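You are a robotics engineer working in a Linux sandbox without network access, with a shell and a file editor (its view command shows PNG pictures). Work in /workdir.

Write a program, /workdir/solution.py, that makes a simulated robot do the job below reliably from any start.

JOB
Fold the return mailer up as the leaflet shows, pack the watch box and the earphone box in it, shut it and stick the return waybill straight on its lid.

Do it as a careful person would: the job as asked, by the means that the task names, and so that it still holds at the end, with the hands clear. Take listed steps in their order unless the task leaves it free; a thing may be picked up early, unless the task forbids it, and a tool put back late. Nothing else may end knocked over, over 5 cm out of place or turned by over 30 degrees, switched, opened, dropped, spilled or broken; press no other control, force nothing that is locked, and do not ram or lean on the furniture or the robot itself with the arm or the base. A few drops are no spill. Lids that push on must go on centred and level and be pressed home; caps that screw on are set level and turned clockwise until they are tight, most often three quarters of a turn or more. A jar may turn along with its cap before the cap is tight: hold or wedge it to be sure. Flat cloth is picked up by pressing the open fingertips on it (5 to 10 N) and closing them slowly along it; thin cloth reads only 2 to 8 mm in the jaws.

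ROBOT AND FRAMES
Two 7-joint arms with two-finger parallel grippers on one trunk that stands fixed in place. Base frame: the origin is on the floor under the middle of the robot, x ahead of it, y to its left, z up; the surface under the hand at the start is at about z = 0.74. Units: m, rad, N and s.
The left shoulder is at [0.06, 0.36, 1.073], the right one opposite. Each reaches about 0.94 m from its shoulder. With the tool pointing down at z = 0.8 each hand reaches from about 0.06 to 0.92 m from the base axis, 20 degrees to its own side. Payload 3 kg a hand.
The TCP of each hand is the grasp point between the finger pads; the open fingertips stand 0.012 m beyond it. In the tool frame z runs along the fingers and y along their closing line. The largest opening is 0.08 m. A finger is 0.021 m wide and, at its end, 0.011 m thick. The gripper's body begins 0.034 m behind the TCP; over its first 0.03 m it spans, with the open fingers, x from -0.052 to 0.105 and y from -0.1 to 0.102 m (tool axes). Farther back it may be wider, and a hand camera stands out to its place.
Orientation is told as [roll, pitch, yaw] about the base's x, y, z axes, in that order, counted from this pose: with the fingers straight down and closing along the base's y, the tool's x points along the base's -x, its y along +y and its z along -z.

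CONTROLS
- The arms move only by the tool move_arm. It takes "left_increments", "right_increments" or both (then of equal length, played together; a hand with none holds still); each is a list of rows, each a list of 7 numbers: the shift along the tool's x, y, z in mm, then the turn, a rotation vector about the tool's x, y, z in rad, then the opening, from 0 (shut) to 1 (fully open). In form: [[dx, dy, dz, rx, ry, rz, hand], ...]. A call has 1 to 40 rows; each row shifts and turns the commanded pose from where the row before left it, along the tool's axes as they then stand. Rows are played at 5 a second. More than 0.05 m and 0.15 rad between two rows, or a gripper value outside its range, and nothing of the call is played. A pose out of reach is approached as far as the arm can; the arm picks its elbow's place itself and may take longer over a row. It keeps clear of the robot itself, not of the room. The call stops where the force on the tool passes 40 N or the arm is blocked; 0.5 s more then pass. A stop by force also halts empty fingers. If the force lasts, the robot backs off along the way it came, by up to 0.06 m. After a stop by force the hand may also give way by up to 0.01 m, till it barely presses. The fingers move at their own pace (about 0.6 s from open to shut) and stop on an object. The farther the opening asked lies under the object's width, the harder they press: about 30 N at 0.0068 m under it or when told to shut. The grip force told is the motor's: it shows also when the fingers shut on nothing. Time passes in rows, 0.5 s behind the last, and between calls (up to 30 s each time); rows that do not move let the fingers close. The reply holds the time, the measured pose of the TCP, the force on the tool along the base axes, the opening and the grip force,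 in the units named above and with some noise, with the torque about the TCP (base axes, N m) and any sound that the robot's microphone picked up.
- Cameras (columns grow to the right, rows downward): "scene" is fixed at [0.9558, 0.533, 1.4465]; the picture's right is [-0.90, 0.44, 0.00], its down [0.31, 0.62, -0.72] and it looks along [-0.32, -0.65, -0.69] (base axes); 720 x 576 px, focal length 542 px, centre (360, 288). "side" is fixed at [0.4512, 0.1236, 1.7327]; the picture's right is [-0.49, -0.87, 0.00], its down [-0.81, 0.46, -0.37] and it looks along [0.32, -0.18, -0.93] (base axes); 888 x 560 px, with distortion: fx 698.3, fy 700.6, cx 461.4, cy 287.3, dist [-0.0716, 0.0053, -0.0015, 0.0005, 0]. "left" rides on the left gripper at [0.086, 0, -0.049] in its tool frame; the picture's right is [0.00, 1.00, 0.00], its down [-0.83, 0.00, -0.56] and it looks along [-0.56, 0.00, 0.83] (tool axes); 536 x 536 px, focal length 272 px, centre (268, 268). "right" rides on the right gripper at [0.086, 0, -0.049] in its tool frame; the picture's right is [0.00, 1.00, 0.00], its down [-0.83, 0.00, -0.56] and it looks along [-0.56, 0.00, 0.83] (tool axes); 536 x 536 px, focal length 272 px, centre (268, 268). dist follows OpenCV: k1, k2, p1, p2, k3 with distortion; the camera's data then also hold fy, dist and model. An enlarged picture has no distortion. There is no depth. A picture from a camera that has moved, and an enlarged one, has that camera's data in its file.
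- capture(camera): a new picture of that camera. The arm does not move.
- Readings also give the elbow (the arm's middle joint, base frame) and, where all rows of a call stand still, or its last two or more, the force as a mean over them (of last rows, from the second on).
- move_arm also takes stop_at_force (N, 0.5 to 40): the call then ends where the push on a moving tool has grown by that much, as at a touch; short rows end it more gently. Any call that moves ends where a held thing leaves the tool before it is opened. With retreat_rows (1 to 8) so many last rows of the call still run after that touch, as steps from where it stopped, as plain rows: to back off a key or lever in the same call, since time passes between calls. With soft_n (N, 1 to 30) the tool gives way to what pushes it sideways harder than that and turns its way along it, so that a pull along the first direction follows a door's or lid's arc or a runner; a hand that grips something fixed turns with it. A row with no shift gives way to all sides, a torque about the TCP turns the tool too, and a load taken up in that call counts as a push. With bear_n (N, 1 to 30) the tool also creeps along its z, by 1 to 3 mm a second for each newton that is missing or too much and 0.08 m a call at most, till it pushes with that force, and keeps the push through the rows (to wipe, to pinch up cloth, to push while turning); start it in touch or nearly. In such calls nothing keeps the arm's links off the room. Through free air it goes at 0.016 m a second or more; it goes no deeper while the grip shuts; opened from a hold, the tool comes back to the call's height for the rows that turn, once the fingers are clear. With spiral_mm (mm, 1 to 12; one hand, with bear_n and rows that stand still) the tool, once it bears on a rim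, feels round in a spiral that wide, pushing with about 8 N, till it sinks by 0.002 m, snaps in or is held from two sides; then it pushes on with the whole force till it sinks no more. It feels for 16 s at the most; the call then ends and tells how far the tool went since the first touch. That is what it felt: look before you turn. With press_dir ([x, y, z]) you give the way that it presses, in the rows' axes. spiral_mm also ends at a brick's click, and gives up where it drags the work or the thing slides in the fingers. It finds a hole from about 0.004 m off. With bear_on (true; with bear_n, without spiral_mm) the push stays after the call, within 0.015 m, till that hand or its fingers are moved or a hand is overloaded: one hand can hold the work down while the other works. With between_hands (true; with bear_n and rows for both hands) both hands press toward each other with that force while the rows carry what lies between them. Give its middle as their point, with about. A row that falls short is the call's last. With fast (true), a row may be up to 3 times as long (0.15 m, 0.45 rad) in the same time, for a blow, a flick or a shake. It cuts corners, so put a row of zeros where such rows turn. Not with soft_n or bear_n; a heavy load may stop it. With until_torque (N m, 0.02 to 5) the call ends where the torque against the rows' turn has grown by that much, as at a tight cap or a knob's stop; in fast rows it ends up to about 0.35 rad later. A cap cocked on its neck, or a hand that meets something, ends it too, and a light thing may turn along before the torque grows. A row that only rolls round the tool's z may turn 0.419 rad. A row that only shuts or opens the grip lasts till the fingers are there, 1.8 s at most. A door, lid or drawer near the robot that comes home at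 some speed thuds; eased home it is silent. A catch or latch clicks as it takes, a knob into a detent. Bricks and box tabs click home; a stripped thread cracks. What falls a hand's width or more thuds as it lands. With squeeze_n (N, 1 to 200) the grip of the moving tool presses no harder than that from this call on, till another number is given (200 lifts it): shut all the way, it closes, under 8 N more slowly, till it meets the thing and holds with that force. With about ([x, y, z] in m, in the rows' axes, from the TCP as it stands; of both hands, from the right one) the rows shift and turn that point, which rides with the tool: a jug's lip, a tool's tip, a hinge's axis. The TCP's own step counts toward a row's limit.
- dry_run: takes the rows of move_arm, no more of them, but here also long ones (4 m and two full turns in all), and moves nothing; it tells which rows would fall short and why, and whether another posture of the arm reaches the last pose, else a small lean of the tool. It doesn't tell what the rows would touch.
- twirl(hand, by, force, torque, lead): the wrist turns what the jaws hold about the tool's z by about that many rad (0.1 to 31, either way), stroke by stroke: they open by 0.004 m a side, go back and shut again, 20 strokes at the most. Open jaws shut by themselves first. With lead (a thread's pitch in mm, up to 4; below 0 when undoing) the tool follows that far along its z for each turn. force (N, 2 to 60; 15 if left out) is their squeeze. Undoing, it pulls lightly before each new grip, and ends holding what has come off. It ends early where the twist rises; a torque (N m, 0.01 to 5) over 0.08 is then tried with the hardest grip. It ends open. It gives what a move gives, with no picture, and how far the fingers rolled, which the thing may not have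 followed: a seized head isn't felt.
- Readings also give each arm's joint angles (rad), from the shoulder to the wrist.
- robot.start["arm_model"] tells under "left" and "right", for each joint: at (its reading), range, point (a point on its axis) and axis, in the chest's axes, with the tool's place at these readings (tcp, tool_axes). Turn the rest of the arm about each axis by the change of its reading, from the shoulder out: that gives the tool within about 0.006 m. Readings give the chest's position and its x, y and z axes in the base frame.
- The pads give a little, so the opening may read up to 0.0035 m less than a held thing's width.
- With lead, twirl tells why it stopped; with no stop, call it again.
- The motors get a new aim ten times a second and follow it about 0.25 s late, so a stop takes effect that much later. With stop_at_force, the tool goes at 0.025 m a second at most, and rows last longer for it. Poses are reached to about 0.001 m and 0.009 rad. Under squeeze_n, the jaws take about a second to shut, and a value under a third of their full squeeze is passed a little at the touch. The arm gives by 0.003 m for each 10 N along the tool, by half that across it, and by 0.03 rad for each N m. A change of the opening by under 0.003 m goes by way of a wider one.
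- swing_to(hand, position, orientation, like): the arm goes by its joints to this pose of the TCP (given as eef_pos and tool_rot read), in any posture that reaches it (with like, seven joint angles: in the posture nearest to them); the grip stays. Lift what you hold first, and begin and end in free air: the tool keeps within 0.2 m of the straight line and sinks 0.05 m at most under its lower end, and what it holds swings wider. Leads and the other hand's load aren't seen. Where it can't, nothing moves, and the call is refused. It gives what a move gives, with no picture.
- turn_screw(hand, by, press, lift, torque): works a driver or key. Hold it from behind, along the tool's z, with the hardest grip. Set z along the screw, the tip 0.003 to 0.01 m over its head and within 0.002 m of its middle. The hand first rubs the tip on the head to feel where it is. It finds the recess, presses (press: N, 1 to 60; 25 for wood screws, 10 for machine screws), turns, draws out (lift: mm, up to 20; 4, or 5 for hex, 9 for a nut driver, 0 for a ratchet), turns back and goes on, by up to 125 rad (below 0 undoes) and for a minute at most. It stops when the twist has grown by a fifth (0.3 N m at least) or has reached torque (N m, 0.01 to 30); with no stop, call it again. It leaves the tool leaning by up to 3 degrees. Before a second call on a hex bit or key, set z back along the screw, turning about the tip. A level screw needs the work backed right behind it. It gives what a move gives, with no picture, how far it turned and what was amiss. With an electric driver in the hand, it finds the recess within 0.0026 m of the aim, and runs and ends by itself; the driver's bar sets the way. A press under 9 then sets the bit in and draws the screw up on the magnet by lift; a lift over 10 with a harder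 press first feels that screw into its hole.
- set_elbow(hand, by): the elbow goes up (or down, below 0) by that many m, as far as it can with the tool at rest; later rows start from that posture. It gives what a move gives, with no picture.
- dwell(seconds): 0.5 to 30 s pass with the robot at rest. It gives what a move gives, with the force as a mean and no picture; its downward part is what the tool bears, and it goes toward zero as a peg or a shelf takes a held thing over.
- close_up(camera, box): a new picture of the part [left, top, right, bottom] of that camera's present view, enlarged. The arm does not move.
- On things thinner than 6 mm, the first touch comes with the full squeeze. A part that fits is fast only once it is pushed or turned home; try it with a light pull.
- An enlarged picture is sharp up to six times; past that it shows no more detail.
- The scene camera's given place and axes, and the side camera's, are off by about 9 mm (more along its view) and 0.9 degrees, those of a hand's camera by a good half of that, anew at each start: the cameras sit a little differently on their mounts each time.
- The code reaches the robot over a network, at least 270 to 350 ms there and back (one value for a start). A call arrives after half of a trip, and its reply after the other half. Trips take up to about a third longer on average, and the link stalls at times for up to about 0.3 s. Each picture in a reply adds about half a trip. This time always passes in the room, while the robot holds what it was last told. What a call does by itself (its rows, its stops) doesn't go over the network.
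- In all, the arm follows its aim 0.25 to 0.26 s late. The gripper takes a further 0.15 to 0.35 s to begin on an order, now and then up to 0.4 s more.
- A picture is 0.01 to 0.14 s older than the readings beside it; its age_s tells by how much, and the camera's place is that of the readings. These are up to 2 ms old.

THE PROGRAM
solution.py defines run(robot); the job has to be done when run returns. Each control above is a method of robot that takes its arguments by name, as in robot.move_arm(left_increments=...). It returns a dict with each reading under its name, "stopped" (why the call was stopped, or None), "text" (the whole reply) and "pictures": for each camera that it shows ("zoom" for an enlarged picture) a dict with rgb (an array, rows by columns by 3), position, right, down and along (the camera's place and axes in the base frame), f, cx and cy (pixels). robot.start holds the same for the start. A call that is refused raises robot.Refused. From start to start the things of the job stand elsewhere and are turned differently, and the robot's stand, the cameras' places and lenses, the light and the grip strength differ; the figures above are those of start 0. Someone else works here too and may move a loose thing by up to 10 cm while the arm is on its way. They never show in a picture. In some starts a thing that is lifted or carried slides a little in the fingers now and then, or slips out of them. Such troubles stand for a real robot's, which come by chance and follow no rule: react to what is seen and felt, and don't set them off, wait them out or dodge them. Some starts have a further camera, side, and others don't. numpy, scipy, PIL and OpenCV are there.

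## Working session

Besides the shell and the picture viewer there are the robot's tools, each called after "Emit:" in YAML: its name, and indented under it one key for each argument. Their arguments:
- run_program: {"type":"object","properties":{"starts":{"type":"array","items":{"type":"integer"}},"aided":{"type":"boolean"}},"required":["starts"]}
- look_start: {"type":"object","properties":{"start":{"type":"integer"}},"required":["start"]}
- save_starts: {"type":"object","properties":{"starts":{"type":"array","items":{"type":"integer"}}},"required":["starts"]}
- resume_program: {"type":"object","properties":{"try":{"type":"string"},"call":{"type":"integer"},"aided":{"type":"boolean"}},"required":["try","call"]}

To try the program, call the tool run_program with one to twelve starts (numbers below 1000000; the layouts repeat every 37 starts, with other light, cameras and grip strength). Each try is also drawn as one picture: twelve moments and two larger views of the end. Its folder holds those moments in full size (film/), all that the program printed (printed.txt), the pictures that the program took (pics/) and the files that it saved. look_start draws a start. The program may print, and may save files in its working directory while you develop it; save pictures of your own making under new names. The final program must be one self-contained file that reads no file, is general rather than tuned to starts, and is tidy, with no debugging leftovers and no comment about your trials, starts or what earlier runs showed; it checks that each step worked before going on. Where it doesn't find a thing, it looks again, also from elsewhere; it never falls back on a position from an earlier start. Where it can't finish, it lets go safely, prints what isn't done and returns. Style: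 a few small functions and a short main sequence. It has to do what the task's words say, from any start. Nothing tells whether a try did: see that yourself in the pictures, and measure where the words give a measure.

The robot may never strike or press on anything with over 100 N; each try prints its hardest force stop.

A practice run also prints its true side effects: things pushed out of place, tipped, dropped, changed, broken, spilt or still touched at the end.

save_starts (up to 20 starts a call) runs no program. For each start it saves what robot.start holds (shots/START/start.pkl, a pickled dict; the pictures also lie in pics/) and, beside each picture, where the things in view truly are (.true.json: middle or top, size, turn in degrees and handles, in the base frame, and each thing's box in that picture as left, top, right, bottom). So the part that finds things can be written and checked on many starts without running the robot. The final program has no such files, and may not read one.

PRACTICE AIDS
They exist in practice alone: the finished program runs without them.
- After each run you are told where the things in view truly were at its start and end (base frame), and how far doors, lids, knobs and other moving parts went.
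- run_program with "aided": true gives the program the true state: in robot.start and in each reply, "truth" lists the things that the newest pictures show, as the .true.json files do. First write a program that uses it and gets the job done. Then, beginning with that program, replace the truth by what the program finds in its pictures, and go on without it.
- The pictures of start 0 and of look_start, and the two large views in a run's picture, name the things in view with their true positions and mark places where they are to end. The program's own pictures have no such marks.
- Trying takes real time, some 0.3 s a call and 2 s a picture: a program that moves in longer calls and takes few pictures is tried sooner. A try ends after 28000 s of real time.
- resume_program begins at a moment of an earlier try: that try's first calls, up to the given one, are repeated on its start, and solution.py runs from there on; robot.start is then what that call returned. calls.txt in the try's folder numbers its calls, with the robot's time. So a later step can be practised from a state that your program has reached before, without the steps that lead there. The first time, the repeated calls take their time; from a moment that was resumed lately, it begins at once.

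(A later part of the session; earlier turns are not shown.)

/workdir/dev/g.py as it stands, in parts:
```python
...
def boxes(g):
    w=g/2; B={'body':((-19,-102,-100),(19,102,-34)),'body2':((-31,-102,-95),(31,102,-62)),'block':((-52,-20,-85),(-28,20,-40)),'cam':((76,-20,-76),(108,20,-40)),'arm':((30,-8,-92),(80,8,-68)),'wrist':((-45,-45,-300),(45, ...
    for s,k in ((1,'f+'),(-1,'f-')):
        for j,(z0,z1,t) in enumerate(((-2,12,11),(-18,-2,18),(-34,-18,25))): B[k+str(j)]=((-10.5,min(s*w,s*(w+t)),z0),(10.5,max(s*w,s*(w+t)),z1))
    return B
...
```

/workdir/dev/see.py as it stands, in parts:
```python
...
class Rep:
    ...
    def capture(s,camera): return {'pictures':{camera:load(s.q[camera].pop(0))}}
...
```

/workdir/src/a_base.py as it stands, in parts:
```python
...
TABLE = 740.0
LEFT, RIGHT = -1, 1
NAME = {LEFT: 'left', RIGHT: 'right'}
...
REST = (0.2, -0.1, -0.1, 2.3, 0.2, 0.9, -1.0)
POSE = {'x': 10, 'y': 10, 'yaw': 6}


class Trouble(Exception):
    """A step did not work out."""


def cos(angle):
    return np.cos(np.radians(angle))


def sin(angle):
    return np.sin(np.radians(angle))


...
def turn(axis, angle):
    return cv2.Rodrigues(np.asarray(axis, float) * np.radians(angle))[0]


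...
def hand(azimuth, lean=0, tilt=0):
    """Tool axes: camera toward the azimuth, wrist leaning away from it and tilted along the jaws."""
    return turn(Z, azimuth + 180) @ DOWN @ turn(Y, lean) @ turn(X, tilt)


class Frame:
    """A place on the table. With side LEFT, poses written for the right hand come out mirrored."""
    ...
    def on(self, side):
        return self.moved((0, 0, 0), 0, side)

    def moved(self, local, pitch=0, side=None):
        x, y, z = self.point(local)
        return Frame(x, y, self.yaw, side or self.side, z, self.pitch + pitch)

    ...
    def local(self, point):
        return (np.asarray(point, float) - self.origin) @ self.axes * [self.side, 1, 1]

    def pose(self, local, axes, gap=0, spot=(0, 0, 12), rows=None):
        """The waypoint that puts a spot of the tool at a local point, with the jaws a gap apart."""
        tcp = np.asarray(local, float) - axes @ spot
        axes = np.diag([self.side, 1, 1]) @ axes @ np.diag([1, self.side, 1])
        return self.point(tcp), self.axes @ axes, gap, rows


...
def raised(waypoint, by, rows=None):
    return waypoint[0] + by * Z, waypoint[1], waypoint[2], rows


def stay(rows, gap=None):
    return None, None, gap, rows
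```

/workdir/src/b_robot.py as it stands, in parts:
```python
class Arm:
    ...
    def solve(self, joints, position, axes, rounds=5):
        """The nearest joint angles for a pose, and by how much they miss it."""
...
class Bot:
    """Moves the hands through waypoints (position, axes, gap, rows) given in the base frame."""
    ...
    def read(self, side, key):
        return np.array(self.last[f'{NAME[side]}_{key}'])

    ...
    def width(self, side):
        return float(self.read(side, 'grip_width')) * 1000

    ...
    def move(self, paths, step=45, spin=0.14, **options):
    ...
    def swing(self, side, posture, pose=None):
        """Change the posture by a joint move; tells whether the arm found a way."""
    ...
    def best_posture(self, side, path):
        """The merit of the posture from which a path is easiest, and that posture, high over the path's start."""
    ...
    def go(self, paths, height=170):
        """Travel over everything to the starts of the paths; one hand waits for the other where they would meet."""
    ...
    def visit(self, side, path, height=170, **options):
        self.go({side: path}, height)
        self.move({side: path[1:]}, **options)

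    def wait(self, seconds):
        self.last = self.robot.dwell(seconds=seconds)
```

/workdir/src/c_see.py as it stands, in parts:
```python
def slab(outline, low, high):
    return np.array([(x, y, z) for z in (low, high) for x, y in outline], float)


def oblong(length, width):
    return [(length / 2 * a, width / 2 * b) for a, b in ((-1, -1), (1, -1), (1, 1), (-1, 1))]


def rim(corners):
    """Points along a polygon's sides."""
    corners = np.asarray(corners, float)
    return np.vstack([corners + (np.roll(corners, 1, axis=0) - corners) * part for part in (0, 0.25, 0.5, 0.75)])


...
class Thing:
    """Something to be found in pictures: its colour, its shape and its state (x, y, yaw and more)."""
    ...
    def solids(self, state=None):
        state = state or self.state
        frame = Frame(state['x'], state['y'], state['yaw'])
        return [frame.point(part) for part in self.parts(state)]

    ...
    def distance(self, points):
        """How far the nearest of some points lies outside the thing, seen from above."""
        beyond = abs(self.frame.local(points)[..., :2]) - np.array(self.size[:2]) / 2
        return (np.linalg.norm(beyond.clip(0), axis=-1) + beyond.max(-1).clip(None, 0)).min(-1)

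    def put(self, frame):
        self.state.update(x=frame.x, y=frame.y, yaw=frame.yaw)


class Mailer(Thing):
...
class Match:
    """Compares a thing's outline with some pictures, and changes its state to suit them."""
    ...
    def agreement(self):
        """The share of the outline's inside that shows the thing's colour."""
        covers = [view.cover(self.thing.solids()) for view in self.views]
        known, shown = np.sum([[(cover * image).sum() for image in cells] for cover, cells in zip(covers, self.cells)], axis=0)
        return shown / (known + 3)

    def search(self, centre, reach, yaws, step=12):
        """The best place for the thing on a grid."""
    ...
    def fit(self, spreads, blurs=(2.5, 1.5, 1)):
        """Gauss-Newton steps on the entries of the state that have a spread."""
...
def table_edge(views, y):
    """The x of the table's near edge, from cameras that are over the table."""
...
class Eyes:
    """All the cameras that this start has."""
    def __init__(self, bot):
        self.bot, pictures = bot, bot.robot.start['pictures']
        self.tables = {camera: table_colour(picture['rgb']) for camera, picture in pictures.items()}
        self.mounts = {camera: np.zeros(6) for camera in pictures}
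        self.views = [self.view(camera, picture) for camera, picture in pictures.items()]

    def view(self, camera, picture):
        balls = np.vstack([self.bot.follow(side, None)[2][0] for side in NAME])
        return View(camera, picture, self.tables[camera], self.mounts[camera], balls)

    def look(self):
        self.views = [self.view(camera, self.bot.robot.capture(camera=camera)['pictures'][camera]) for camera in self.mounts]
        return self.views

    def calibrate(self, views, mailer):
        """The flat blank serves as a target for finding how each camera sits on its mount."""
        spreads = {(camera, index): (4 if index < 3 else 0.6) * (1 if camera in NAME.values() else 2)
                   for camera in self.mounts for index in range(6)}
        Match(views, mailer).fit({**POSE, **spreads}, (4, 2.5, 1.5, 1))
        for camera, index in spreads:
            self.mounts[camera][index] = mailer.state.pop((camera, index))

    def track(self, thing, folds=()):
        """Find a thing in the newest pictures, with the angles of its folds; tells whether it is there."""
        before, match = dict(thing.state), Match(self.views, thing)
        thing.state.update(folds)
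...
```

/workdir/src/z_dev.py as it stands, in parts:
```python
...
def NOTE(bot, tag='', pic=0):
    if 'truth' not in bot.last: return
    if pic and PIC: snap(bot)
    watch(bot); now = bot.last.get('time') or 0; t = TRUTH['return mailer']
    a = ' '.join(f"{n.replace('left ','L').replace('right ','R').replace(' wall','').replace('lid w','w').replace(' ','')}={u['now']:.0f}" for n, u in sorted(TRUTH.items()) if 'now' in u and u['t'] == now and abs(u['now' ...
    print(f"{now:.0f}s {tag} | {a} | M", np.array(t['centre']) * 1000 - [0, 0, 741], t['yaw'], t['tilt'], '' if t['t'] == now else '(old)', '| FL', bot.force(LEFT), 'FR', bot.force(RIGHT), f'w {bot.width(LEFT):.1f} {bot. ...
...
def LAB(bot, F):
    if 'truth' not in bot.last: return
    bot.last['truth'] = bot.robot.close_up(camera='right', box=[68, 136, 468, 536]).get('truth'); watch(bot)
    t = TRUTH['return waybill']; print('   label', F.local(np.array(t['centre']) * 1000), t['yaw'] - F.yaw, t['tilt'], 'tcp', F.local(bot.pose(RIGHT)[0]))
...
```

```bash
cd /workdir; mv src/d_fold.py bak/d_fold_old.py; mv src/e_shut.py bak/e_shut_old.py
cat > src/d_job.py <<'EOF'


class Job:
    """What is known of the things, and the frame by which a hand holds the mailer, if one does."""

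    def __init__(self, robot):
        self.bot = Bot(robot)
        self.eyes = Eyes(self.bot)
        self.mailer = Mailer('mailer', ('card', 'table'))
        self.waybill = Thing('waybill', ('white', 'dark', 'table'), (60, 102, 0), z=FEEDER)
        self.boxes = [Thing('earphone box', ('white', 'table'), (85, 52, 18)), Thing('watch box', ('blue', 'table'), (125, 50, 19))]
        self.edge = self.held = None


def park(job, vantage=VANTAGES[0]):
    """Take the free hands to where their cameras see the mailer."""
    bot, frame, (ahead, out, height, azimuth, lean) = job.bot, job.mailer.frame, vantage
    poses = {side: (np.array([np.clip(frame.x + ahead, 520, 640), frame.y - side * out, TABLE + height]), hand(-side * azimuth, lean), 80, None)
             for side in NAME if not job.held or job.held.side != side}
    paths = {side: [pose] for side, pose in poses.items() if np.linalg.norm(pose[0] - bot.aim[side][0]) > 25}
    if paths:
        bot.go(paths, 270)
    for side in paths:
        rest = bot.arm[side].solve(np.array(REST), *bot.aim[side], 30)[0]
        if abs(bot.read(side, 'joint angles') - rest).max() > 0.6:
            bot.swing(side, rest)


def find(job, thing, folds=()):
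    """Where a thing is now; if it doesn't show, look from elsewhere."""
    for vantage in VANTAGES:
        park(job, vantage)
        job.eyes.look()
        if job.eyes.track(thing, folds):
            return thing.frame
    raise Trouble(f'the {thing.name} is nowhere to be seen')


def approach(job, thing, paths, height):
    """Go to the starts of the paths and make sure that the thing is still where they expect it."""
    job.bot.go(paths, height)
    if job.eyes.moved(thing):
        raise Trouble(f'the {thing.name} has been moved')


def survey(job):
    """Find the blank, calibrate the cameras on it, then find the table's edge and the other things."""
    eyes, mailer, looks = job.eyes, job.mailer, []
    mailer.state = Match(eyes.views, mailer).search((560, 0), (240, 330), np.arange(-180, 180, 10), 15)
    for vantage in VANTAGES[1::-1]:
        park(job, vantage)
        looks.append(eyes.look())
    if not eyes.track(mailer) or not eyes.calibrate(looks, mailer):
        raise Trouble('the blank does not show in one place')
    job.edge = table_edge([view for view in eyes.views if view.camera in NAME.values()], mailer.frame.y)
    for thing in job.boxes + [job.waybill]:
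        thing.state.update(Match(sum(looks, []), thing).search((640, mailer.frame.y), (320, 560), np.arange(-180, 0, 15)))
        find(job, thing)


def crowding(job, points):
    """A cost for each set of points, by how near it comes to the feeder, the boxes and the back of the table."""
    feeder = Thing('feeder', (), (120, 150, FEEDER))
    feeder.put(job.waybill.frame.moved((0, 20, 0)))
    cost = 5 * (20 - feeder.distance(points)).clip(0) + 5 * (points[..., 0].max(-1) - job.edge - DEPTH).clip(0)
    return cost + sum((12 - box.distance(points)).clip(0) for box in job.boxes if not box.state.get('z'))


def find_way(job, x, span, room=((0, 0),)):
    """The least crowded way for the mailer to a square place at x, with y in a span and some room about it."""
    for thing in job.boxes + [job.waybill]:
        job.eyes.track(thing)
    start, outline = job.mailer.frame, job.mailer.outline()
    grid = np.array([(x + ahead, y, TABLE) for ahead in range(-90, 201, 10) for y in range(-240, 241, 10) if x + ahead > job.edge + 50])
    twist = wrap(-90 - start.yaw)
    yaws = start.yaw + np.linspace(0, twist, 7 + int(abs(twist) / 12))[1:]
    costs, steps, choices = cdist([start.origin], grid, 'sqeuclidean') / 300, cdist(grid, grid, 'sqeuclidean') / 300, []
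    for yaw in yaws:
        choices.append(costs.argmin(0))
        total = costs.min(0) + crowding(job, grid[:, None] + outline @ turn(Z, yaw).T) + (grid[:, 0] + 170 * abs(cos(yaw)) - 740).clip(0)
        costs = total[:, None] + steps
    total += crowding(job, grid[:, None] + slab(room, 0, 0) @ turn(Z, -90).T)
    total += 30 * (abs(grid[:, 0] - x) + abs(grid[:, 1] - grid[:, 1].clip(*span))) + 0.03 * abs(grid[:, 1] - np.mean(span))
    cells = [total.argmin()]
    for choice in choices[:0:-1]:
        cells.insert(0, choice[cells[0]])
    return [start] + [Frame(*grid[cell, :2], yaw) for cell, yaw in zip(cells, yaws)]


def hold_front(frame, angle, lift=0, rows=None, gap=0, tool=None):
    """The pose whose jaws lie about the front wall when that stands at an angle."""
    point = [82, -61.5 - 51 * cos(angle), 1.5 + 51 * sin(angle) + lift]
    return frame.pose(point, turn(X, 90 - (tool or angle)) @ hand(0, -6), gap, (0, 0, 0), rows)


def hold(job, side, inset=0, ahead=()):
    """Have the front wall in a hand's jaws, and take it anew if it has shifted in them."""
    if job.held and (job.held.side != side or shift(job.held, find(job, job.mailer).on(side).moved((-inset, 0, 0))) > 10):
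        let_go(job)
    if not job.held:
        frame, angle = find(job, job.mailer).on(side).moved((-inset, 0, 0)), job.mailer.state['front']
        steep = np.clip(angle + 14, 62, 89)
        around = hold_front(frame, angle, -1, 5, 60, steep)
        over = raised(around, 45)
        path = [(over[0] - 45 * frame.axes[:, 1], *over[1:]), over, around, hold_front(frame, angle, -1, 2, 30, steep), hold_front(frame, steep, rows=4), stay(3)]
        approach(job, job.mailer, {side: path + list(ahead)}, 150)
        job.bot.move({side: path})
        job.held, job.mailer.state['front'] = frame, steep
    if not 1.2 < job.bot.width(side) < 5:
        raise Trouble('the front wall is not in the jaws')


def carry(job, way, angle=89):
    """Draw the mailer along a way by its front wall."""
    side = job.held.side
    job.bot.move({side: [hold_front(place.on(side), angle, 2) for place in way[1:]] + [hold_front(way[-1].on(side), angle)]}, step=18)
    job.held, job.mailer.state['front'] = way[-1].on(side), angle
    job.mailer.put(job.held)


def let_go(job):
    side, job.held = job.held.side, None
    position = job.bot.aim[side][0]
    job.bot.move({side: [stay(3, 50), (position + 35 * Z, None, None, None), (position + 60 * Z - 45 * X, None, None, None)]})


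def back_off(job):
    """Open the hands and draw each back along its own fingers; a lifted mailer is set down first."""
    bot, held, job.held = job.bot, job.held, None
    for side in (-held.side, held.side) if held else NAME:
        with suppress(Trouble):
            if held and side == held.side and bot.width(side) > 1.2:
                bot.move({side: [hold_front(held, 80, 3)]}, step=15)
        position, axes = bot.aim[side]
        with suppress(Trouble):
            if position[2] < TABLE + 255:
                bot.move({side: [stay(3, min(80, bot.width(side) + 25)), (position - 80 * axes[:, 2], None, None, 6)]})
EOF
cat > src/e_fold.py <<'EOF'


def press_down(frame, x, y, axes, gap=80):
    """Waypoints from over the card till the fingertips press on it."""
    spot = (-10 * np.sign(axes[2, 0]), 0, 12)
    return [frame.pose((x, y, z), axes, gap, spot, rows) for z, rows in ((40, None), (10, 3), (-4, 10))] + [stay(2)]


def slide_blank(job, way):
    """Cage the flat blank between two fingers, in opposite corners of its side flaps, and slide it along a way."""
    def finger(side, place, out, z, rows=None):
        corner = -side * (1 if way[-1].yaw > way[0].yaw else -1)
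        facing = Frame(place.x, place.y, place.yaw + 180 * (sin(way[len(way) // 2].yaw) > 0), side)
        return facing.pose((173 + 0.7 * out, corner * (74 + out), z), hand(-90 - 35 * corner, 0, -5), 80, (0, -45, 12), rows)
    down = {side: [finger(side, way[0], *step) for step in ((10, 45), (10, 20), (10, 0.8, 8), (0, 0.8, 3))] for side in NAME}
    rows = [int(shift(*pair) / 6) + 1 for pair in zip(way, way[1:])]
    along = {side: [finger(side, place, 0, 0.8, count) for place, count in zip(way[1:], rows)]
             + [finger(side, way[-1], 10, 2, 3), finger(side, way[-1], 10, 100)] for side in NAME}
    approach(job, job.mailer, {side: down[side] + along[side] for side in NAME}, 150)
    job.bot.move(down)
    job.bot.move(along)
    job.mailer.put(way[-1])


def bring_to_edge(job):
    """Slide the blank till it lies square, with its front wall jutting out over the table's edge."""
    for _ in range(6):
        frame = find(job, job.mailer)
        way = find_way(job, job.edge + 90, (-150, 110), job.mailer.outline()[:, :2] + (0, 70))
        if 65 < frame.x - job.edge < 101 and abs(wrap(frame.yaw + 90)) < 6 and abs(frame.y - way[-1].y) < 25:
            return frame
        slide_blank(job, [place for place in way if abs(place.yaw - frame.yaw) < 52])
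    raise Trouble('the blank does not get to the edge')


def raise_front_wall(job):
    """Lift the jutting wall with a finger while the other hand holds the base down."""
    frame = bring_to_edge(job)
    side = LEFT if frame.y < 0 else RIGHT

    def finger(point, rows=None):
        return frame.on(side).pose(point, hand(90, 30), 0, (10, 0, 12), rows)

    def under(angle, rows=None):
        edge = np.array([60, -61.5 - 63 * cos(angle) - 1.5 * sin(angle), 1.5 + 63 * sin(angle) - 1.5 * cos(angle)])
        slope = max(angle, 60)
        return finger(edge + 18 * np.array([0, cos(slope), -sin(slope)]), rows)
    press = press_down(frame.on(-side), 60, 22, hand(-90, 30))
    reach = [finger((60, -140, 90)), finger((60, -140, 30)), finger((60, -140, -22), 4), under(-6, 4)]
    lift = [under(angle) for angle in range(0, 101, 5)] + [stay(4)] + [under(angle) for angle in range(85, 30, -10)]
    approach(job, job.mailer, {-side: press, side: reach + lift}, 150)
    job.bot.move({-side: press, side: reach})
    job.bot.move({side: lift + [finger((60, -135, 35)), reach[0]]})
    job.bot.move({-side: [raised(press[0], 60)]})


def raise_back_wall(job):
    """Draw the blank back on the table. One hand pins the back wall while the other swings the base up."""
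    bot, way = job.bot, find_way(job, min(job.edge + 160, 560), (-150, 110))
    side = LEFT if way[-1].y < 0 else RIGHT
    place = way[-1].on(side)

    def swung(angle):
        position, axes, gap, _ = hold_front(place, 80 + 0.38 * angle, 123 * sin(angle) + 2)
        return position + place.axes @ Y * (123 - 123 * cos(angle)), axes, gap, None
    up, down = [swung(angle) for angle in range(4, 89, 4)] + [stay(3)], [swung(angle) for angle in range(82, 1, -8)]
    bend = [hold_front(place, angle) for angle in range(90, 126, 7)] + [stay(15), hold_front(place, 80)]
    hold(job, side, ahead=up + down + bend)
    carry(job, way, 80)
    pin = press_down(place.on(-side), 90, 104, hand(90, -22, 15), 0)
    approach(job, job.mailer, {-side: pin}, 150)
    bot.move({-side: pin})
    NOTE(bot, 'pinned')
    bot.move({side: up + down[:5]})
    bot.move({-side: [raised(pin[0], -20, 3), raised(pin[0], 160)]})
    bot.move({side: down[5:] + bend})


def overbend_back_wall(job):
    """Card keeps a good half of a bend, so the back wall is pressed far over to make it stand upright."""
    if job.mailer.frame.x < 480:
        hold(job, job.held.side if job.held else LEFT)
        carry(job, find_way(job, 490, (-150, 110)), 80)
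    if job.held:
        let_go(job)
    bot, frame, start = job.bot, find(job, job.mailer, {'front': 68}), job.mailer.state['back']
    side = PUSHER(frame)

    def behind(angle, reach=218, off=0, rows=None):
        point = (35, 61.5 + reach * cos(angle) + off * sin(angle), 1.5 + reach * sin(angle) - off * cos(angle))
        lean = np.interp(angle, (40, 110, 132, 150), (-22, 5, 40, 36))
        return frame.on(side).pose(point, hand(-90, lean), 0, (10, 0, 12), rows)
    press = press_down(frame.on(-side), 200, 0, hand(0, -5))
    over = [raised(behind(start - 5, 262), 90), behind(start - 5, 262), behind(start - 3, 238), behind(start + 3, 226)]
    over += [behind(angle) for angle in np.linspace(start + 8, 125, 18)]
    flat = [behind(angle, reach, 2, 3) for angle, reach in ((131, 190), (135, 150), (139, 110), (142, 80), (146, 58))]
    away = [behind(146, 58, 2, 2), behind(138, 60, 6), behind(125, 120, 15), behind(110, 200, 15), behind(100, 230, 15), behind(80, 290)]
    approach(job, job.mailer, {-side: press, side: over + flat + away}, 230)
    bot.move({-side: press})
    bot.move({side: over + flat})
    bot.move({side: [behind(160, 54, 2, 6), stay(3)]})
    NOTE(bot, 'flat')
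    bot.wait(4)
    bot.move({side: away})
    bot.move({-side: [raised(press[0], 130)]})


def PUSHER(frame):
    return RIGHT if frame.y < 0 else LEFT


def present(job, side):
    """The other hand holds the mailer where there is room to work on one of its sides."""
    hold(job, -side)
    way = find_way(job, np.clip(job.edge + 160, 490, 560), SPAN[side], SIDE_ROOM * (side, 1) if side == RIGHT else ((0, 0),))
    carry(job, way if shift(way[0], way[-1]) > 14 else way[:1])
    return find(job, job.mailer).on(side)


def fold_ears(job, side):
    """Hook the back ear from under the wing, then push both ears in with the back of a finger."""
    bot, frame = job.bot, present(job, side)

    def around(angle, reach, off):
        return np.array([100 + reach * cos(angle) + off * sin(angle), 61.5 - reach * sin(angle) + off * cos(angle), 0])

    def front(angle, out=0):
        return frame.pose(around(angle, 42, 11) * [1, -1, 1] + (out, 0, 38), hand(-90, -10), 80, (0, 45, 12))

    def hook(angle, out=0, back=6):
        azimuth, lean, tilt, gap, reach = (np.interp(angle, (-35, 0, 90), values) for values in (
            (255, 215, 145), (35, 52, 46), (-5, 3, 15), (80, 80, 51), (50, 50, 40)))
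        return frame.pose(around(angle, reach, 3) + (out, back, 45), hand(azimuth, lean, tilt), gap, (0, gap / 2, 8))

    def back(angle, out=0):
        sunk, azimuth = (np.interp(angle, (60, 150), values) for values in ((0, 6), (-74, -86)))
        return frame.pose(around(angle, 42, 11) + (out, sunk, 37), hand(azimuth, -28), 80, (0, 45, 12))

    bot.visit(side, [raised(hook(-35, 45, 14), 50), hook(-35, 20, 14), hook(-35, 0, 14)] + [hook(angle) for angle in range(-30, 91, 10)]
              + [stay(4)] + [hook(angle) for angle in range(75, 20, -15)] + [hook(25, 30), raised(hook(25, 75, -60), 60)], 90)
    NOTE(bot, 'hooked')
    bot.visit(side, [raised(front(-25), 50)] + [front(angle) for angle in range(-25, 146, 10)] + [stay(8)]
              + [front(angle) for angle in range(135, 60, -10)] + [front(60, 45)], 100)
    bot.visit(side, [raised(back(25, 45), 35), back(25, 30)] + [back(angle) for angle in range(25, 156, 10)] + [stay(8)]
              + [back(angle) for angle in range(145, 60, -10)] + [back(60, 35), raised(back(70, 110), 55)], 60)


def raise_side_wall(job, side):
    """The other hand lifts the mailer by its front wall so that a finger gets under the side flap."""
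    hold(job, -side)
    bot, frame, slack = job.bot, find(job, job.mailer).on(side), job.mailer.state.get(('inner', -side), 0) < 45

    def under(angle, out=0, up=0, rows=None):
        slope = max(angle, 42)
        edge = np.array([103.3 + 130 * cos(angle) + 1.5 * sin(angle), -5, 1.5 + 130 * sin(angle) - 1.5 * cos(angle)])
        axes = hand(180 - 25 * max(angle - 30, 0) / 60, 48)
        return frame.pose(edge - 20 * np.array([cos(slope), 0, sin(slope)]) + (out, 0, up), axes, 0, (10, 0, 12), rows)
    if slack:
        lift, reach = [(70, 0), (58, 100)], [under(28, 60), under(28, 15, rows=5)]
        lower = [(66, 50, under(28, rows=4)), (74, 0, under(28, rows=8)), (89, 0, under(32, rows=4))]
    else:
        lift, reach = [(89, 130)], [under(0, 50, 110), under(0, 0, 112, 5)]
        lower = [(89, 120 * (1 - angle / 48), under(angle, 0, 120 * (1 - angle / 48), 3)) for angle in range(0, 49, 12)]
    fold = [under(angle) for angle in range(36 if slack else 52, 95, 4)] + [stay(4)]
    fold += [under(angle) for angle in range(85, 35, -9)] + [under(40, 35, 20)]
    bot.go({side: reach + fold}, 100)
    bot.move({-side: [hold_front(job.held, *step) for step in lift] + [stay(2)]}, step=14)
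    bot.move({side: reach})
    bot.move({-side: [hold_front(job.held, angle, up, pose[3]) for angle, up, pose in lower], side: [pose for *_, pose in lower]})
    NOTE(bot, 'on finger')
    bot.move({side: fold})


def nudge_back_wall(job, frame, angle=89):
    """Jolts let the back wall sink open: set it upright again."""
    def behind(angle, reach=222, rows=None):
        point = (62, 63 + reach * cos(angle), 1.5 + reach * sin(angle))
        return frame.pose(point, hand(-90, 0, -15), 0, (10, 0, 12), rows)
    job.bot.visit(frame.side, [behind(58, 300), behind(58), behind(72, rows=4), behind(angle, rows=12), stay(3),
                               behind(angle - 8, rows=6), behind(angle - 10, 290)], 285)
    NOTE(job.bot, 'nudged')


def roll_side_wall(job, side):
    """One finger wraps the flap over and down, the other backs the outer wall."""
    hold(job, -side)
    bot, frame = job.bot, find(job, job.mailer).on(side)
    if job.mailer.state.get(('inner', -side), 0) < 45:
        nudge_back_wall(job, frame)

    def finger(x, z, gap, tilt, rows=None):
        return frame.pose((x, -4, z), hand(-90, -6, tilt), gap, (0, gap / 2, 12), rows)
    upright = [finger(x, z, 10, -22) for x, z in ((250, 100), (246, 74), (226, 58))]
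    upright += [finger(116 + 108 * cos(angle), 1.5 + 108 * sin(angle), np.interp(angle, (48, 72), (10, 45)), -20) for angle in range(30, 91, 6)]
    over = [finger(x, z, 45, tilt, 2) for x, z, tilt in ((104, 108, -17), (92, 104, -20), (80, 98, -23), (72, 88, -25), (67, 76, -25))]
    down = [finger(x, z, gap, tilt, 3) for x, z, gap, tilt in (
        (66, 64, 45, -22), (67, 52, 42, -16), (73, 40, 35, -10), (82, 32, 26, -6), (89, 30, 18, -3))]
    bot.visit(side, upright + over + [stay(2)] + down + [stay(2)], 110)
    NOTE(bot, 'down')
    seat_tabs(bot, frame)


def seat_tabs(bot, frame):
    """Squeeze the double wall and draw it down till both its tabs click into the base."""
    def astride(z, gap, rows=None, x=100):
        return frame.pose((x, -4, z), hand(-90, -6), gap, rows=rows)
    clicks = 0
    for gap, z in ((7, 22), (7, 19), (4, 20), (8.5, 20)):
        for path in ([astride(38, gap, 6, 99), stay(4)], [astride(z, gap, 5), stay(3)]):
            bot.move({frame.side: path})
            clicks += bot.last['text'].count('click')
        NOTE(bot, f'pressed {z} {bot.pose(frame.side)[0][2] - 752:.1f} {clicks}')
        if clicks >= 2:
            break
    bot.move({frame.side: [astride(24, gap, 3), stay(3, 30), astride(28, 30, 3), astride(110, 30)]})
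EOF
cat > src/f_shut.py <<'EOF'


def make_room(job):
    """Take the tray to where the hands can get at the boxes, the feeder and its lid."""
    x = max(510, job.edge + 85)
    way = find_way(job, x, (-150, (510 - x) * 1.25), rim(oblong(380, 300)))
    if shift(way[0], way[-1]) > 25:
        hold(job, LEFT)
        carry(job, way)
    if job.held:
        let_go(job)


def pack(job, box):
    """The first box goes on the base and the second across it, with the hand tilted clear of the lid."""
    make_room(job)
    bot, frame, place = job.bot, find(job, job.mailer), find(job, box)
    point, axes = ((0, 5, 31), hand(-90)) if box is job.boxes[0] else ((0, -7, 69), hand(0, 0, 25))
    drop, over, beside = (frame.pose(at, axes, 0, (0, 0, 9)) for at in (point, (0, -22, 110), (-280, -50, 110)))
    grasp = place.pose((0, 0, 7), hand(180 * (cos(place.yaw + 180 + 30) > 0)), 80)
    pick = [raised(grasp, 70), raised(grasp, 0, 6), stay(4, 0)]
    approach(job, box, {LEFT: pick}, 270)
    bot.move({LEFT: pick})
    if abs(bot.width(LEFT) - box.size[1]) > 6:
        raise Trouble(f'the {box.name} is not in the jaws')
    x, y, _ = frame.local(grasp[0])
    bot.move({LEFT: [(grasp[0] + 90 * Z, None, 0, None), (frame.point((min(x, -280), y, 110)), None, 0, None)]}, step=25)
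    bot.go({LEFT: [beside, over, drop]}, 100)
    if job.eyes.moved(job.mailer):
        raise Trouble('the mailer has been moved')
    bot.move({LEFT: [over, raised(drop, 15, 5), raised(drop, 0, 4), stay(2)]}, step=30)
    bot.move({LEFT: [stay(4, box.size[1] + 8), (over[0], None, None, 6), (frame.point((-60, -90, 200)), None, None, None)]})


def lid_frame(frame, pitch=-4):
    """Origin on the lid's crease, z up the lid, which is pitched from upright toward the front."""
    return frame.moved((0, 66, 64.3), pitch)


def fold_tuck(job):
    """Pinch the tuck flap from above and turn it down toward the front."""
    hold(job, LEFT)
    frame = find(job, job.mailer)

    def pinch(angle, gap=0, out=0, rows=None):
        return lid_frame(frame).moved((0, 0, 120), angle).pose((55, 0, 36 + out), hand(180, 50), gap, rows=rows)
    turning = [pinch(angle) for angle in range(8, 97, 8)] + [stay(8)] + [pinch(angle) for angle in range(88, 47, -8)]
    job.bot.visit(RIGHT, [pinch(0, 60, 50), pinch(0, 60, 0, 4), stay(4, 0)] + turning + [stay(3, 40), pinch(48, 40, 50)], 285)


def fold_wing(job, side):
    """One finger wraps the wing over, the other backs the lid; a squeeze makes the fold stay."""
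    hold(job, -side, 60 * (side == LEFT))
    frame = find(job, job.mailer).on(side)

    def finger(x, y, gap, tilt, rows=None):
        return lid_frame(frame).pose((92 + x, y, 68), hand(180, 72, tilt), gap, (0, -gap / 2, 12), rows)
    wrap = [finger(*step, 2) for step in ((44, 14, 45, 17), (43, 0, 45, 17), (40, -11, 45, 20), (33, -23, 45, 23), (24, -31, 48, 25),
                                          (12, -36, 48, 25), (0, -37, 47, 22), (-12, -35, 42, 16), (-24, -28, 33, 10), (-30, -18, 22, 5))]
    flat = [finger(-31, -4.5, 6, 0, 4), stay(20, 0)]
    job.bot.visit(side, [finger(95, 28, 45, 17), finger(44, 28, 45, 17, 4)] + wrap + flat, 250)
    job.bot.move({side: [finger(-31, -10, 17, 0, 3)] + wrap[:4:-1] + [finger(60, -40, 60, 20, 6)]})


def shut_lid(job):
    """With a finger on the lid and one on the tuck flap, bend the flap in and lead it down behind the front wall."""
    if job.held:
        let_go(job)
    bot, frame = job.bot, find(job, job.mailer)

    def tips(pitch, bend, back, front):
        lid = lid_frame(frame.moved((0, -min(pitch / 3, 5), 0)), pitch)
        return frame.local(lid.point((0, 1.5, 120 - back))), frame.local(lid.moved((0, 0, 120), bend).point((0, 1.5, front)))

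    def astride(pitch, bend, back, rows):
        behind, ahead = tips(pitch, bend, back, 32)
        _, y, z = behind - ahead
        return frame.pose((behind + ahead) / 2, hand(0, 0, np.degrees(np.arctan2(z, y))), np.hypot(y, z), rows=rows)

    def push(pitch, rows):
        return frame.pose(tips(pitch, 90, 42, 0)[0], hand(0), 80, (0, -40, 12), rows)
    catch = astride(6, 50, 13, 10)
    catch = [(catch[0] - 55 * catch[1][:, 2], *catch[1:]), catch, stay(2)]
    bend = [astride(*step, 4) for step in ((7, 66, 20), (8, 85, 30), (9, 102, 38), (10, 114, 42))] + [stay(2)]
    lead = [astride(pitch, 114, 42, 2) for pitch in range(14, 70, 5)] + [stay(2)]
    home = [push(70, 8), push(80, 5), push(90, 8), push(94, 4), stay(4)]
    approach(job, job.mailer, {RIGHT: catch + bend + lead + home}, 245)
    bot.move({RIGHT: catch + bend})
    NOTE(bot, 'bent')
    bot.move({RIGHT: lead})
    NOTE(bot, 'entered')
    bot.move({RIGHT: home})
    bot.move({RIGHT: [raised(home[2], 15, 5), raised(home[2], 100)]})


def scoop(place, azimuth, angle, gap, rows=None, out=0):
    """The pose whose lower finger bears the waybill's end, turned up by an angle about its first bend."""
    axes = hand(azimuth, 0, (90 - SLOPE) * cos(azimuth)) @ turn(Y, 50)
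    return place.pose((0, -20 - 31 * cos(angle) - out, 31 * sin(angle)), axes, gap, (0, -np.sign(axes[2, 1]) * gap / 2, -2), rows)


def peel_path(label, azimuth):
    label = label.moved((0, 0, FEEDER))
    reach = [raised(scoop(label, azimuth, 0, 36, out=25), 30), scoop(label, azimuth, -10, 36, 3, 25), scoop(label, azimuth, -10, 36, 4)]
    lift = [scoop(label, azimuth, angle, 36 - angle / 3, 2) for angle in np.linspace(0, SLOPE, 5)]
    peel = [scoop(label.moved(shift), azimuth, SLOPE, 0, rows) for shift, rows in (((0, -25, 50), 10), ((0, -25, 170), 6))]
    return reach + lift + [scoop(label, azimuth, SLOPE, 0, 6), stay(4)] + peel


def lay_path(frame, azimuth):
    def held(angle, up, gap=0, rows=2, out=0):
        shift = (0, 76.5 - 4 * (1 - angle / (SLOPE + 6)) - 71 * cos(angle), 66 + 71 * sin(angle) + up)
        return scoop(frame.moved(shift), azimuth, SLOPE, gap, rows, out)
    down = [held(SLOPE + 6, 45), held(SLOPE + 6, 0, rows=6)] + [held(angle, 1) for angle in np.linspace(SLOPE, 0, 8)]
    return down + [stay(3), held(0, 1, 24, 5), held(0, 1, 24, 10, 35), held(0, 80, 24, 5, 45)]


def stick_waybill(job):
    """Pinch the waybill's jutting end, peel it off and lay it on the lid, far end first."""
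    bot, frame, label = job.bot, find(job, job.mailer), find(job, job.waybill)
    azimuth = max((0, 180), key=lambda way: min(bot.best_posture(RIGHT, path)[0] for path in (peel_path(label, way), lay_path(frame, way))))
    peel, lay = peel_path(label, azimuth), lay_path(frame, azimuth)
    approach(job, job.waybill, {RIGHT: peel}, 150)
    bot.move({RIGHT: peel[:-2]})
    NOTE(bot, 'pinched'); LAB(job, label)
    bot.move({RIGHT: peel[-2:]})
    NOTE(bot, 'peeled'); LAB(job, label)
    bot.go({RIGHT: lay}, 190)
    LAB(job, frame)
    bot.move({RIGHT: lay})
    NOTE(bot, 'laid'); LAB(job, frame)


def press_waybill(job):
    """Dab along the waybill with the fingertips."""
    lid = find(job, job.mailer).moved((0, 1.5, 66))
    dabs = [lid.pose((0, y, z), hand(0), 0, rows=rows) for y in (20, 40, 0, -20, -40)
            for z, rows in ((14 + 16 * (y == -40), 2), (-4.5, 4), (-4.5, 2), (14, 2))]
    path = [raised(dabs[0], 40)] + dabs + [raised(dabs[-1], 80)]
    approach(job, job.mailer, {RIGHT: path}, 150)
    job.bot.move({RIGHT: path})
    NOTE(job.bot, 'stuck'); LAB(job, lid)
EOF
cat > src/m.py <<'EOF'


def folded(folds, share=0.75):
    """A check that the pictures show some folds near the angles at which they should rest."""
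    def check(job):
        find(job, job.mailer, folds)
        return all(job.mailer.state[fold] > share * angle for fold, angle in folds.items())
    return check


def packed(job, box):
    frame = find(job, job.mailer)
    inside = Thing(box.name, (box.colour[0], 'card'), box.size, z=3 + 18 * job.boxes.index(box))
    inside.put(frame)
    job.eyes.track(inside)
    DEV_PACKED(job, inside)
    if Match(job.eyes.views, inside).agreement() > 0.6 and (abs(frame.local(inside.solids()[0])[:, :2]) < (98, 64)).all():
        box.state = inside.state
    return 'z' in box.state


def steps(job):
    """Each step of the job as its name, its action and the check that it has worked."""
    yield 'finding the things', survey, None
    yield 'raising the front wall', raise_front_wall, folded({'front': 46})
    yield 'creasing the back wall', raise_back_wall, folded({'back': 32})
    yield 'raising the back wall', overbend_back_wall, folded({'back': 80})
    for side, name in NAME.items():
        yield f'folding the {name} ears', partial(fold_ears, side=side), folded({('front ear', side): 80, ('back ear', side): 80})
        yield f'raising the {name} wall', partial(raise_side_wall, side=side), folded({('outer', side): 42})
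        yield f'locking the {name} wall', partial(roll_side_wall, side=side), folded({('outer', side): 90, ('top', side): 81, ('inner', side): 98}, 0.85)
    for box in job.boxes:
        yield f'packing the {box.name}', partial(pack, box=box), partial(packed, box=box)
    yield 'folding the tuck flap', fold_tuck, folded({'tuck': 47})
    for side in (RIGHT, LEFT):
        yield f'folding the {NAME[side]} wing', partial(fold_wing, side=side), folded({('wing', side): 100})
    yield 'shutting the lid', shut_lid, folded({'lid': 90, 'tuck': 88}, 0.9)
    yield 'laying the waybill on the lid', stick_waybill, None
    yield 'pressing the waybill on', press_waybill, None


def attempt(job, action, check):
    for _ in range(4):
        try:
            action(job)
            if not check or check(job):
                return True
        except Trouble as trouble:
            REPORT(job, trouble)
            back_off(job)
    return False


def run(robot):
    job = Job(robot)
    todo = DEV_START(job, list(steps(job)))
    while todo and DEV_STEP(job, todo[0][0]) and attempt(job, *todo[0][1:]):
        todo.pop(0)
    back_off(job)
    with suppress(Trouble):
        park(job)
    if todo:
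        print('Not done:', ', '.join(name for name, _, _ in todo))
    DEV_END(job)
EOF
python3 - <<'EOF'
s=open('/workdir/src/a_base.py').read()
s=s.replace("POSE = {'x': 10, 'y': 10, 'yaw': 6}\n","""POSE = {'x': 10, 'y': 10, 'yaw': 6}
FEEDER = 75
DEPTH = 470
SLOPE = 55
VANTAGES = ((40, 320, 270, 90, -12), (20, 170, 360, 180, 8), (130, 250, 340, 130, -5))
SPAN = {LEFT: (-150, 110), RIGHT: (-100, 200)}
SIDE_ROOM = np.array([(215, 185), (265, 155), (315, 130), (365, 100), (372, 40), (380, -20), (362, -105), (310, -140), (255, -170), (200, -205)])
""")
open('/workdir/src/a_base.py','w').write(s)
s=open('/workdir/src/c_see.py').read()
s=s.replace('''        self.views = [self.view(camera, picture) for camera, picture in pictures.items()]
''','''        self.views, self.moment = [self.view(camera, picture) for camera, picture in pictures.items()], bot.last
''')
s=s.replace('''    def look(self):
        self.views = [self.view(camera, self.bot.robot.capture(camera=camera)['pictures'][camera]) for camera in self.mounts]
        return self.views
''','''    def look(self):
        """New pictures, unless the robot has done nothing since the last ones."""
        if self.moment is not self.bot.last:
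            self.views = [self.view(camera, self.bot.robot.capture(camera=camera)['pictures'][camera]) for camera in self.mounts]
            self.moment = self.bot.last
        return self.views
''')
s=s.replace('''    def calibrate(self, views, mailer):
        """The flat blank serves as a target for finding how each camera sits on its mount."""''','''    def calibrate(self, looks, mailer):
        """The flat blank serves as a target for finding how each camera sits on its mount; tells whether the looks agree."""''')
s=s.replace("Match(views, mailer).fit({**POSE, **spreads}, (4, 2.5, 1.5, 1))","Match(sum(looks, []), mailer).fit({**POSE, **spreads}, (4, 2.5, 1.5, 1))")
s=s.replace('''            self.mounts[camera][index] = mailer.state.pop((camera, index))
''','''            self.mounts[camera][index] = mailer.state.pop((camera, index))
        place = mailer.frame
        Match(looks[-1], mailer).fit(POSE)
        return shift(place, mailer.frame) < 3
''')
open('/workdir/src/c_see.py','w').write(s)
EOF
```

```text
(no output)
```

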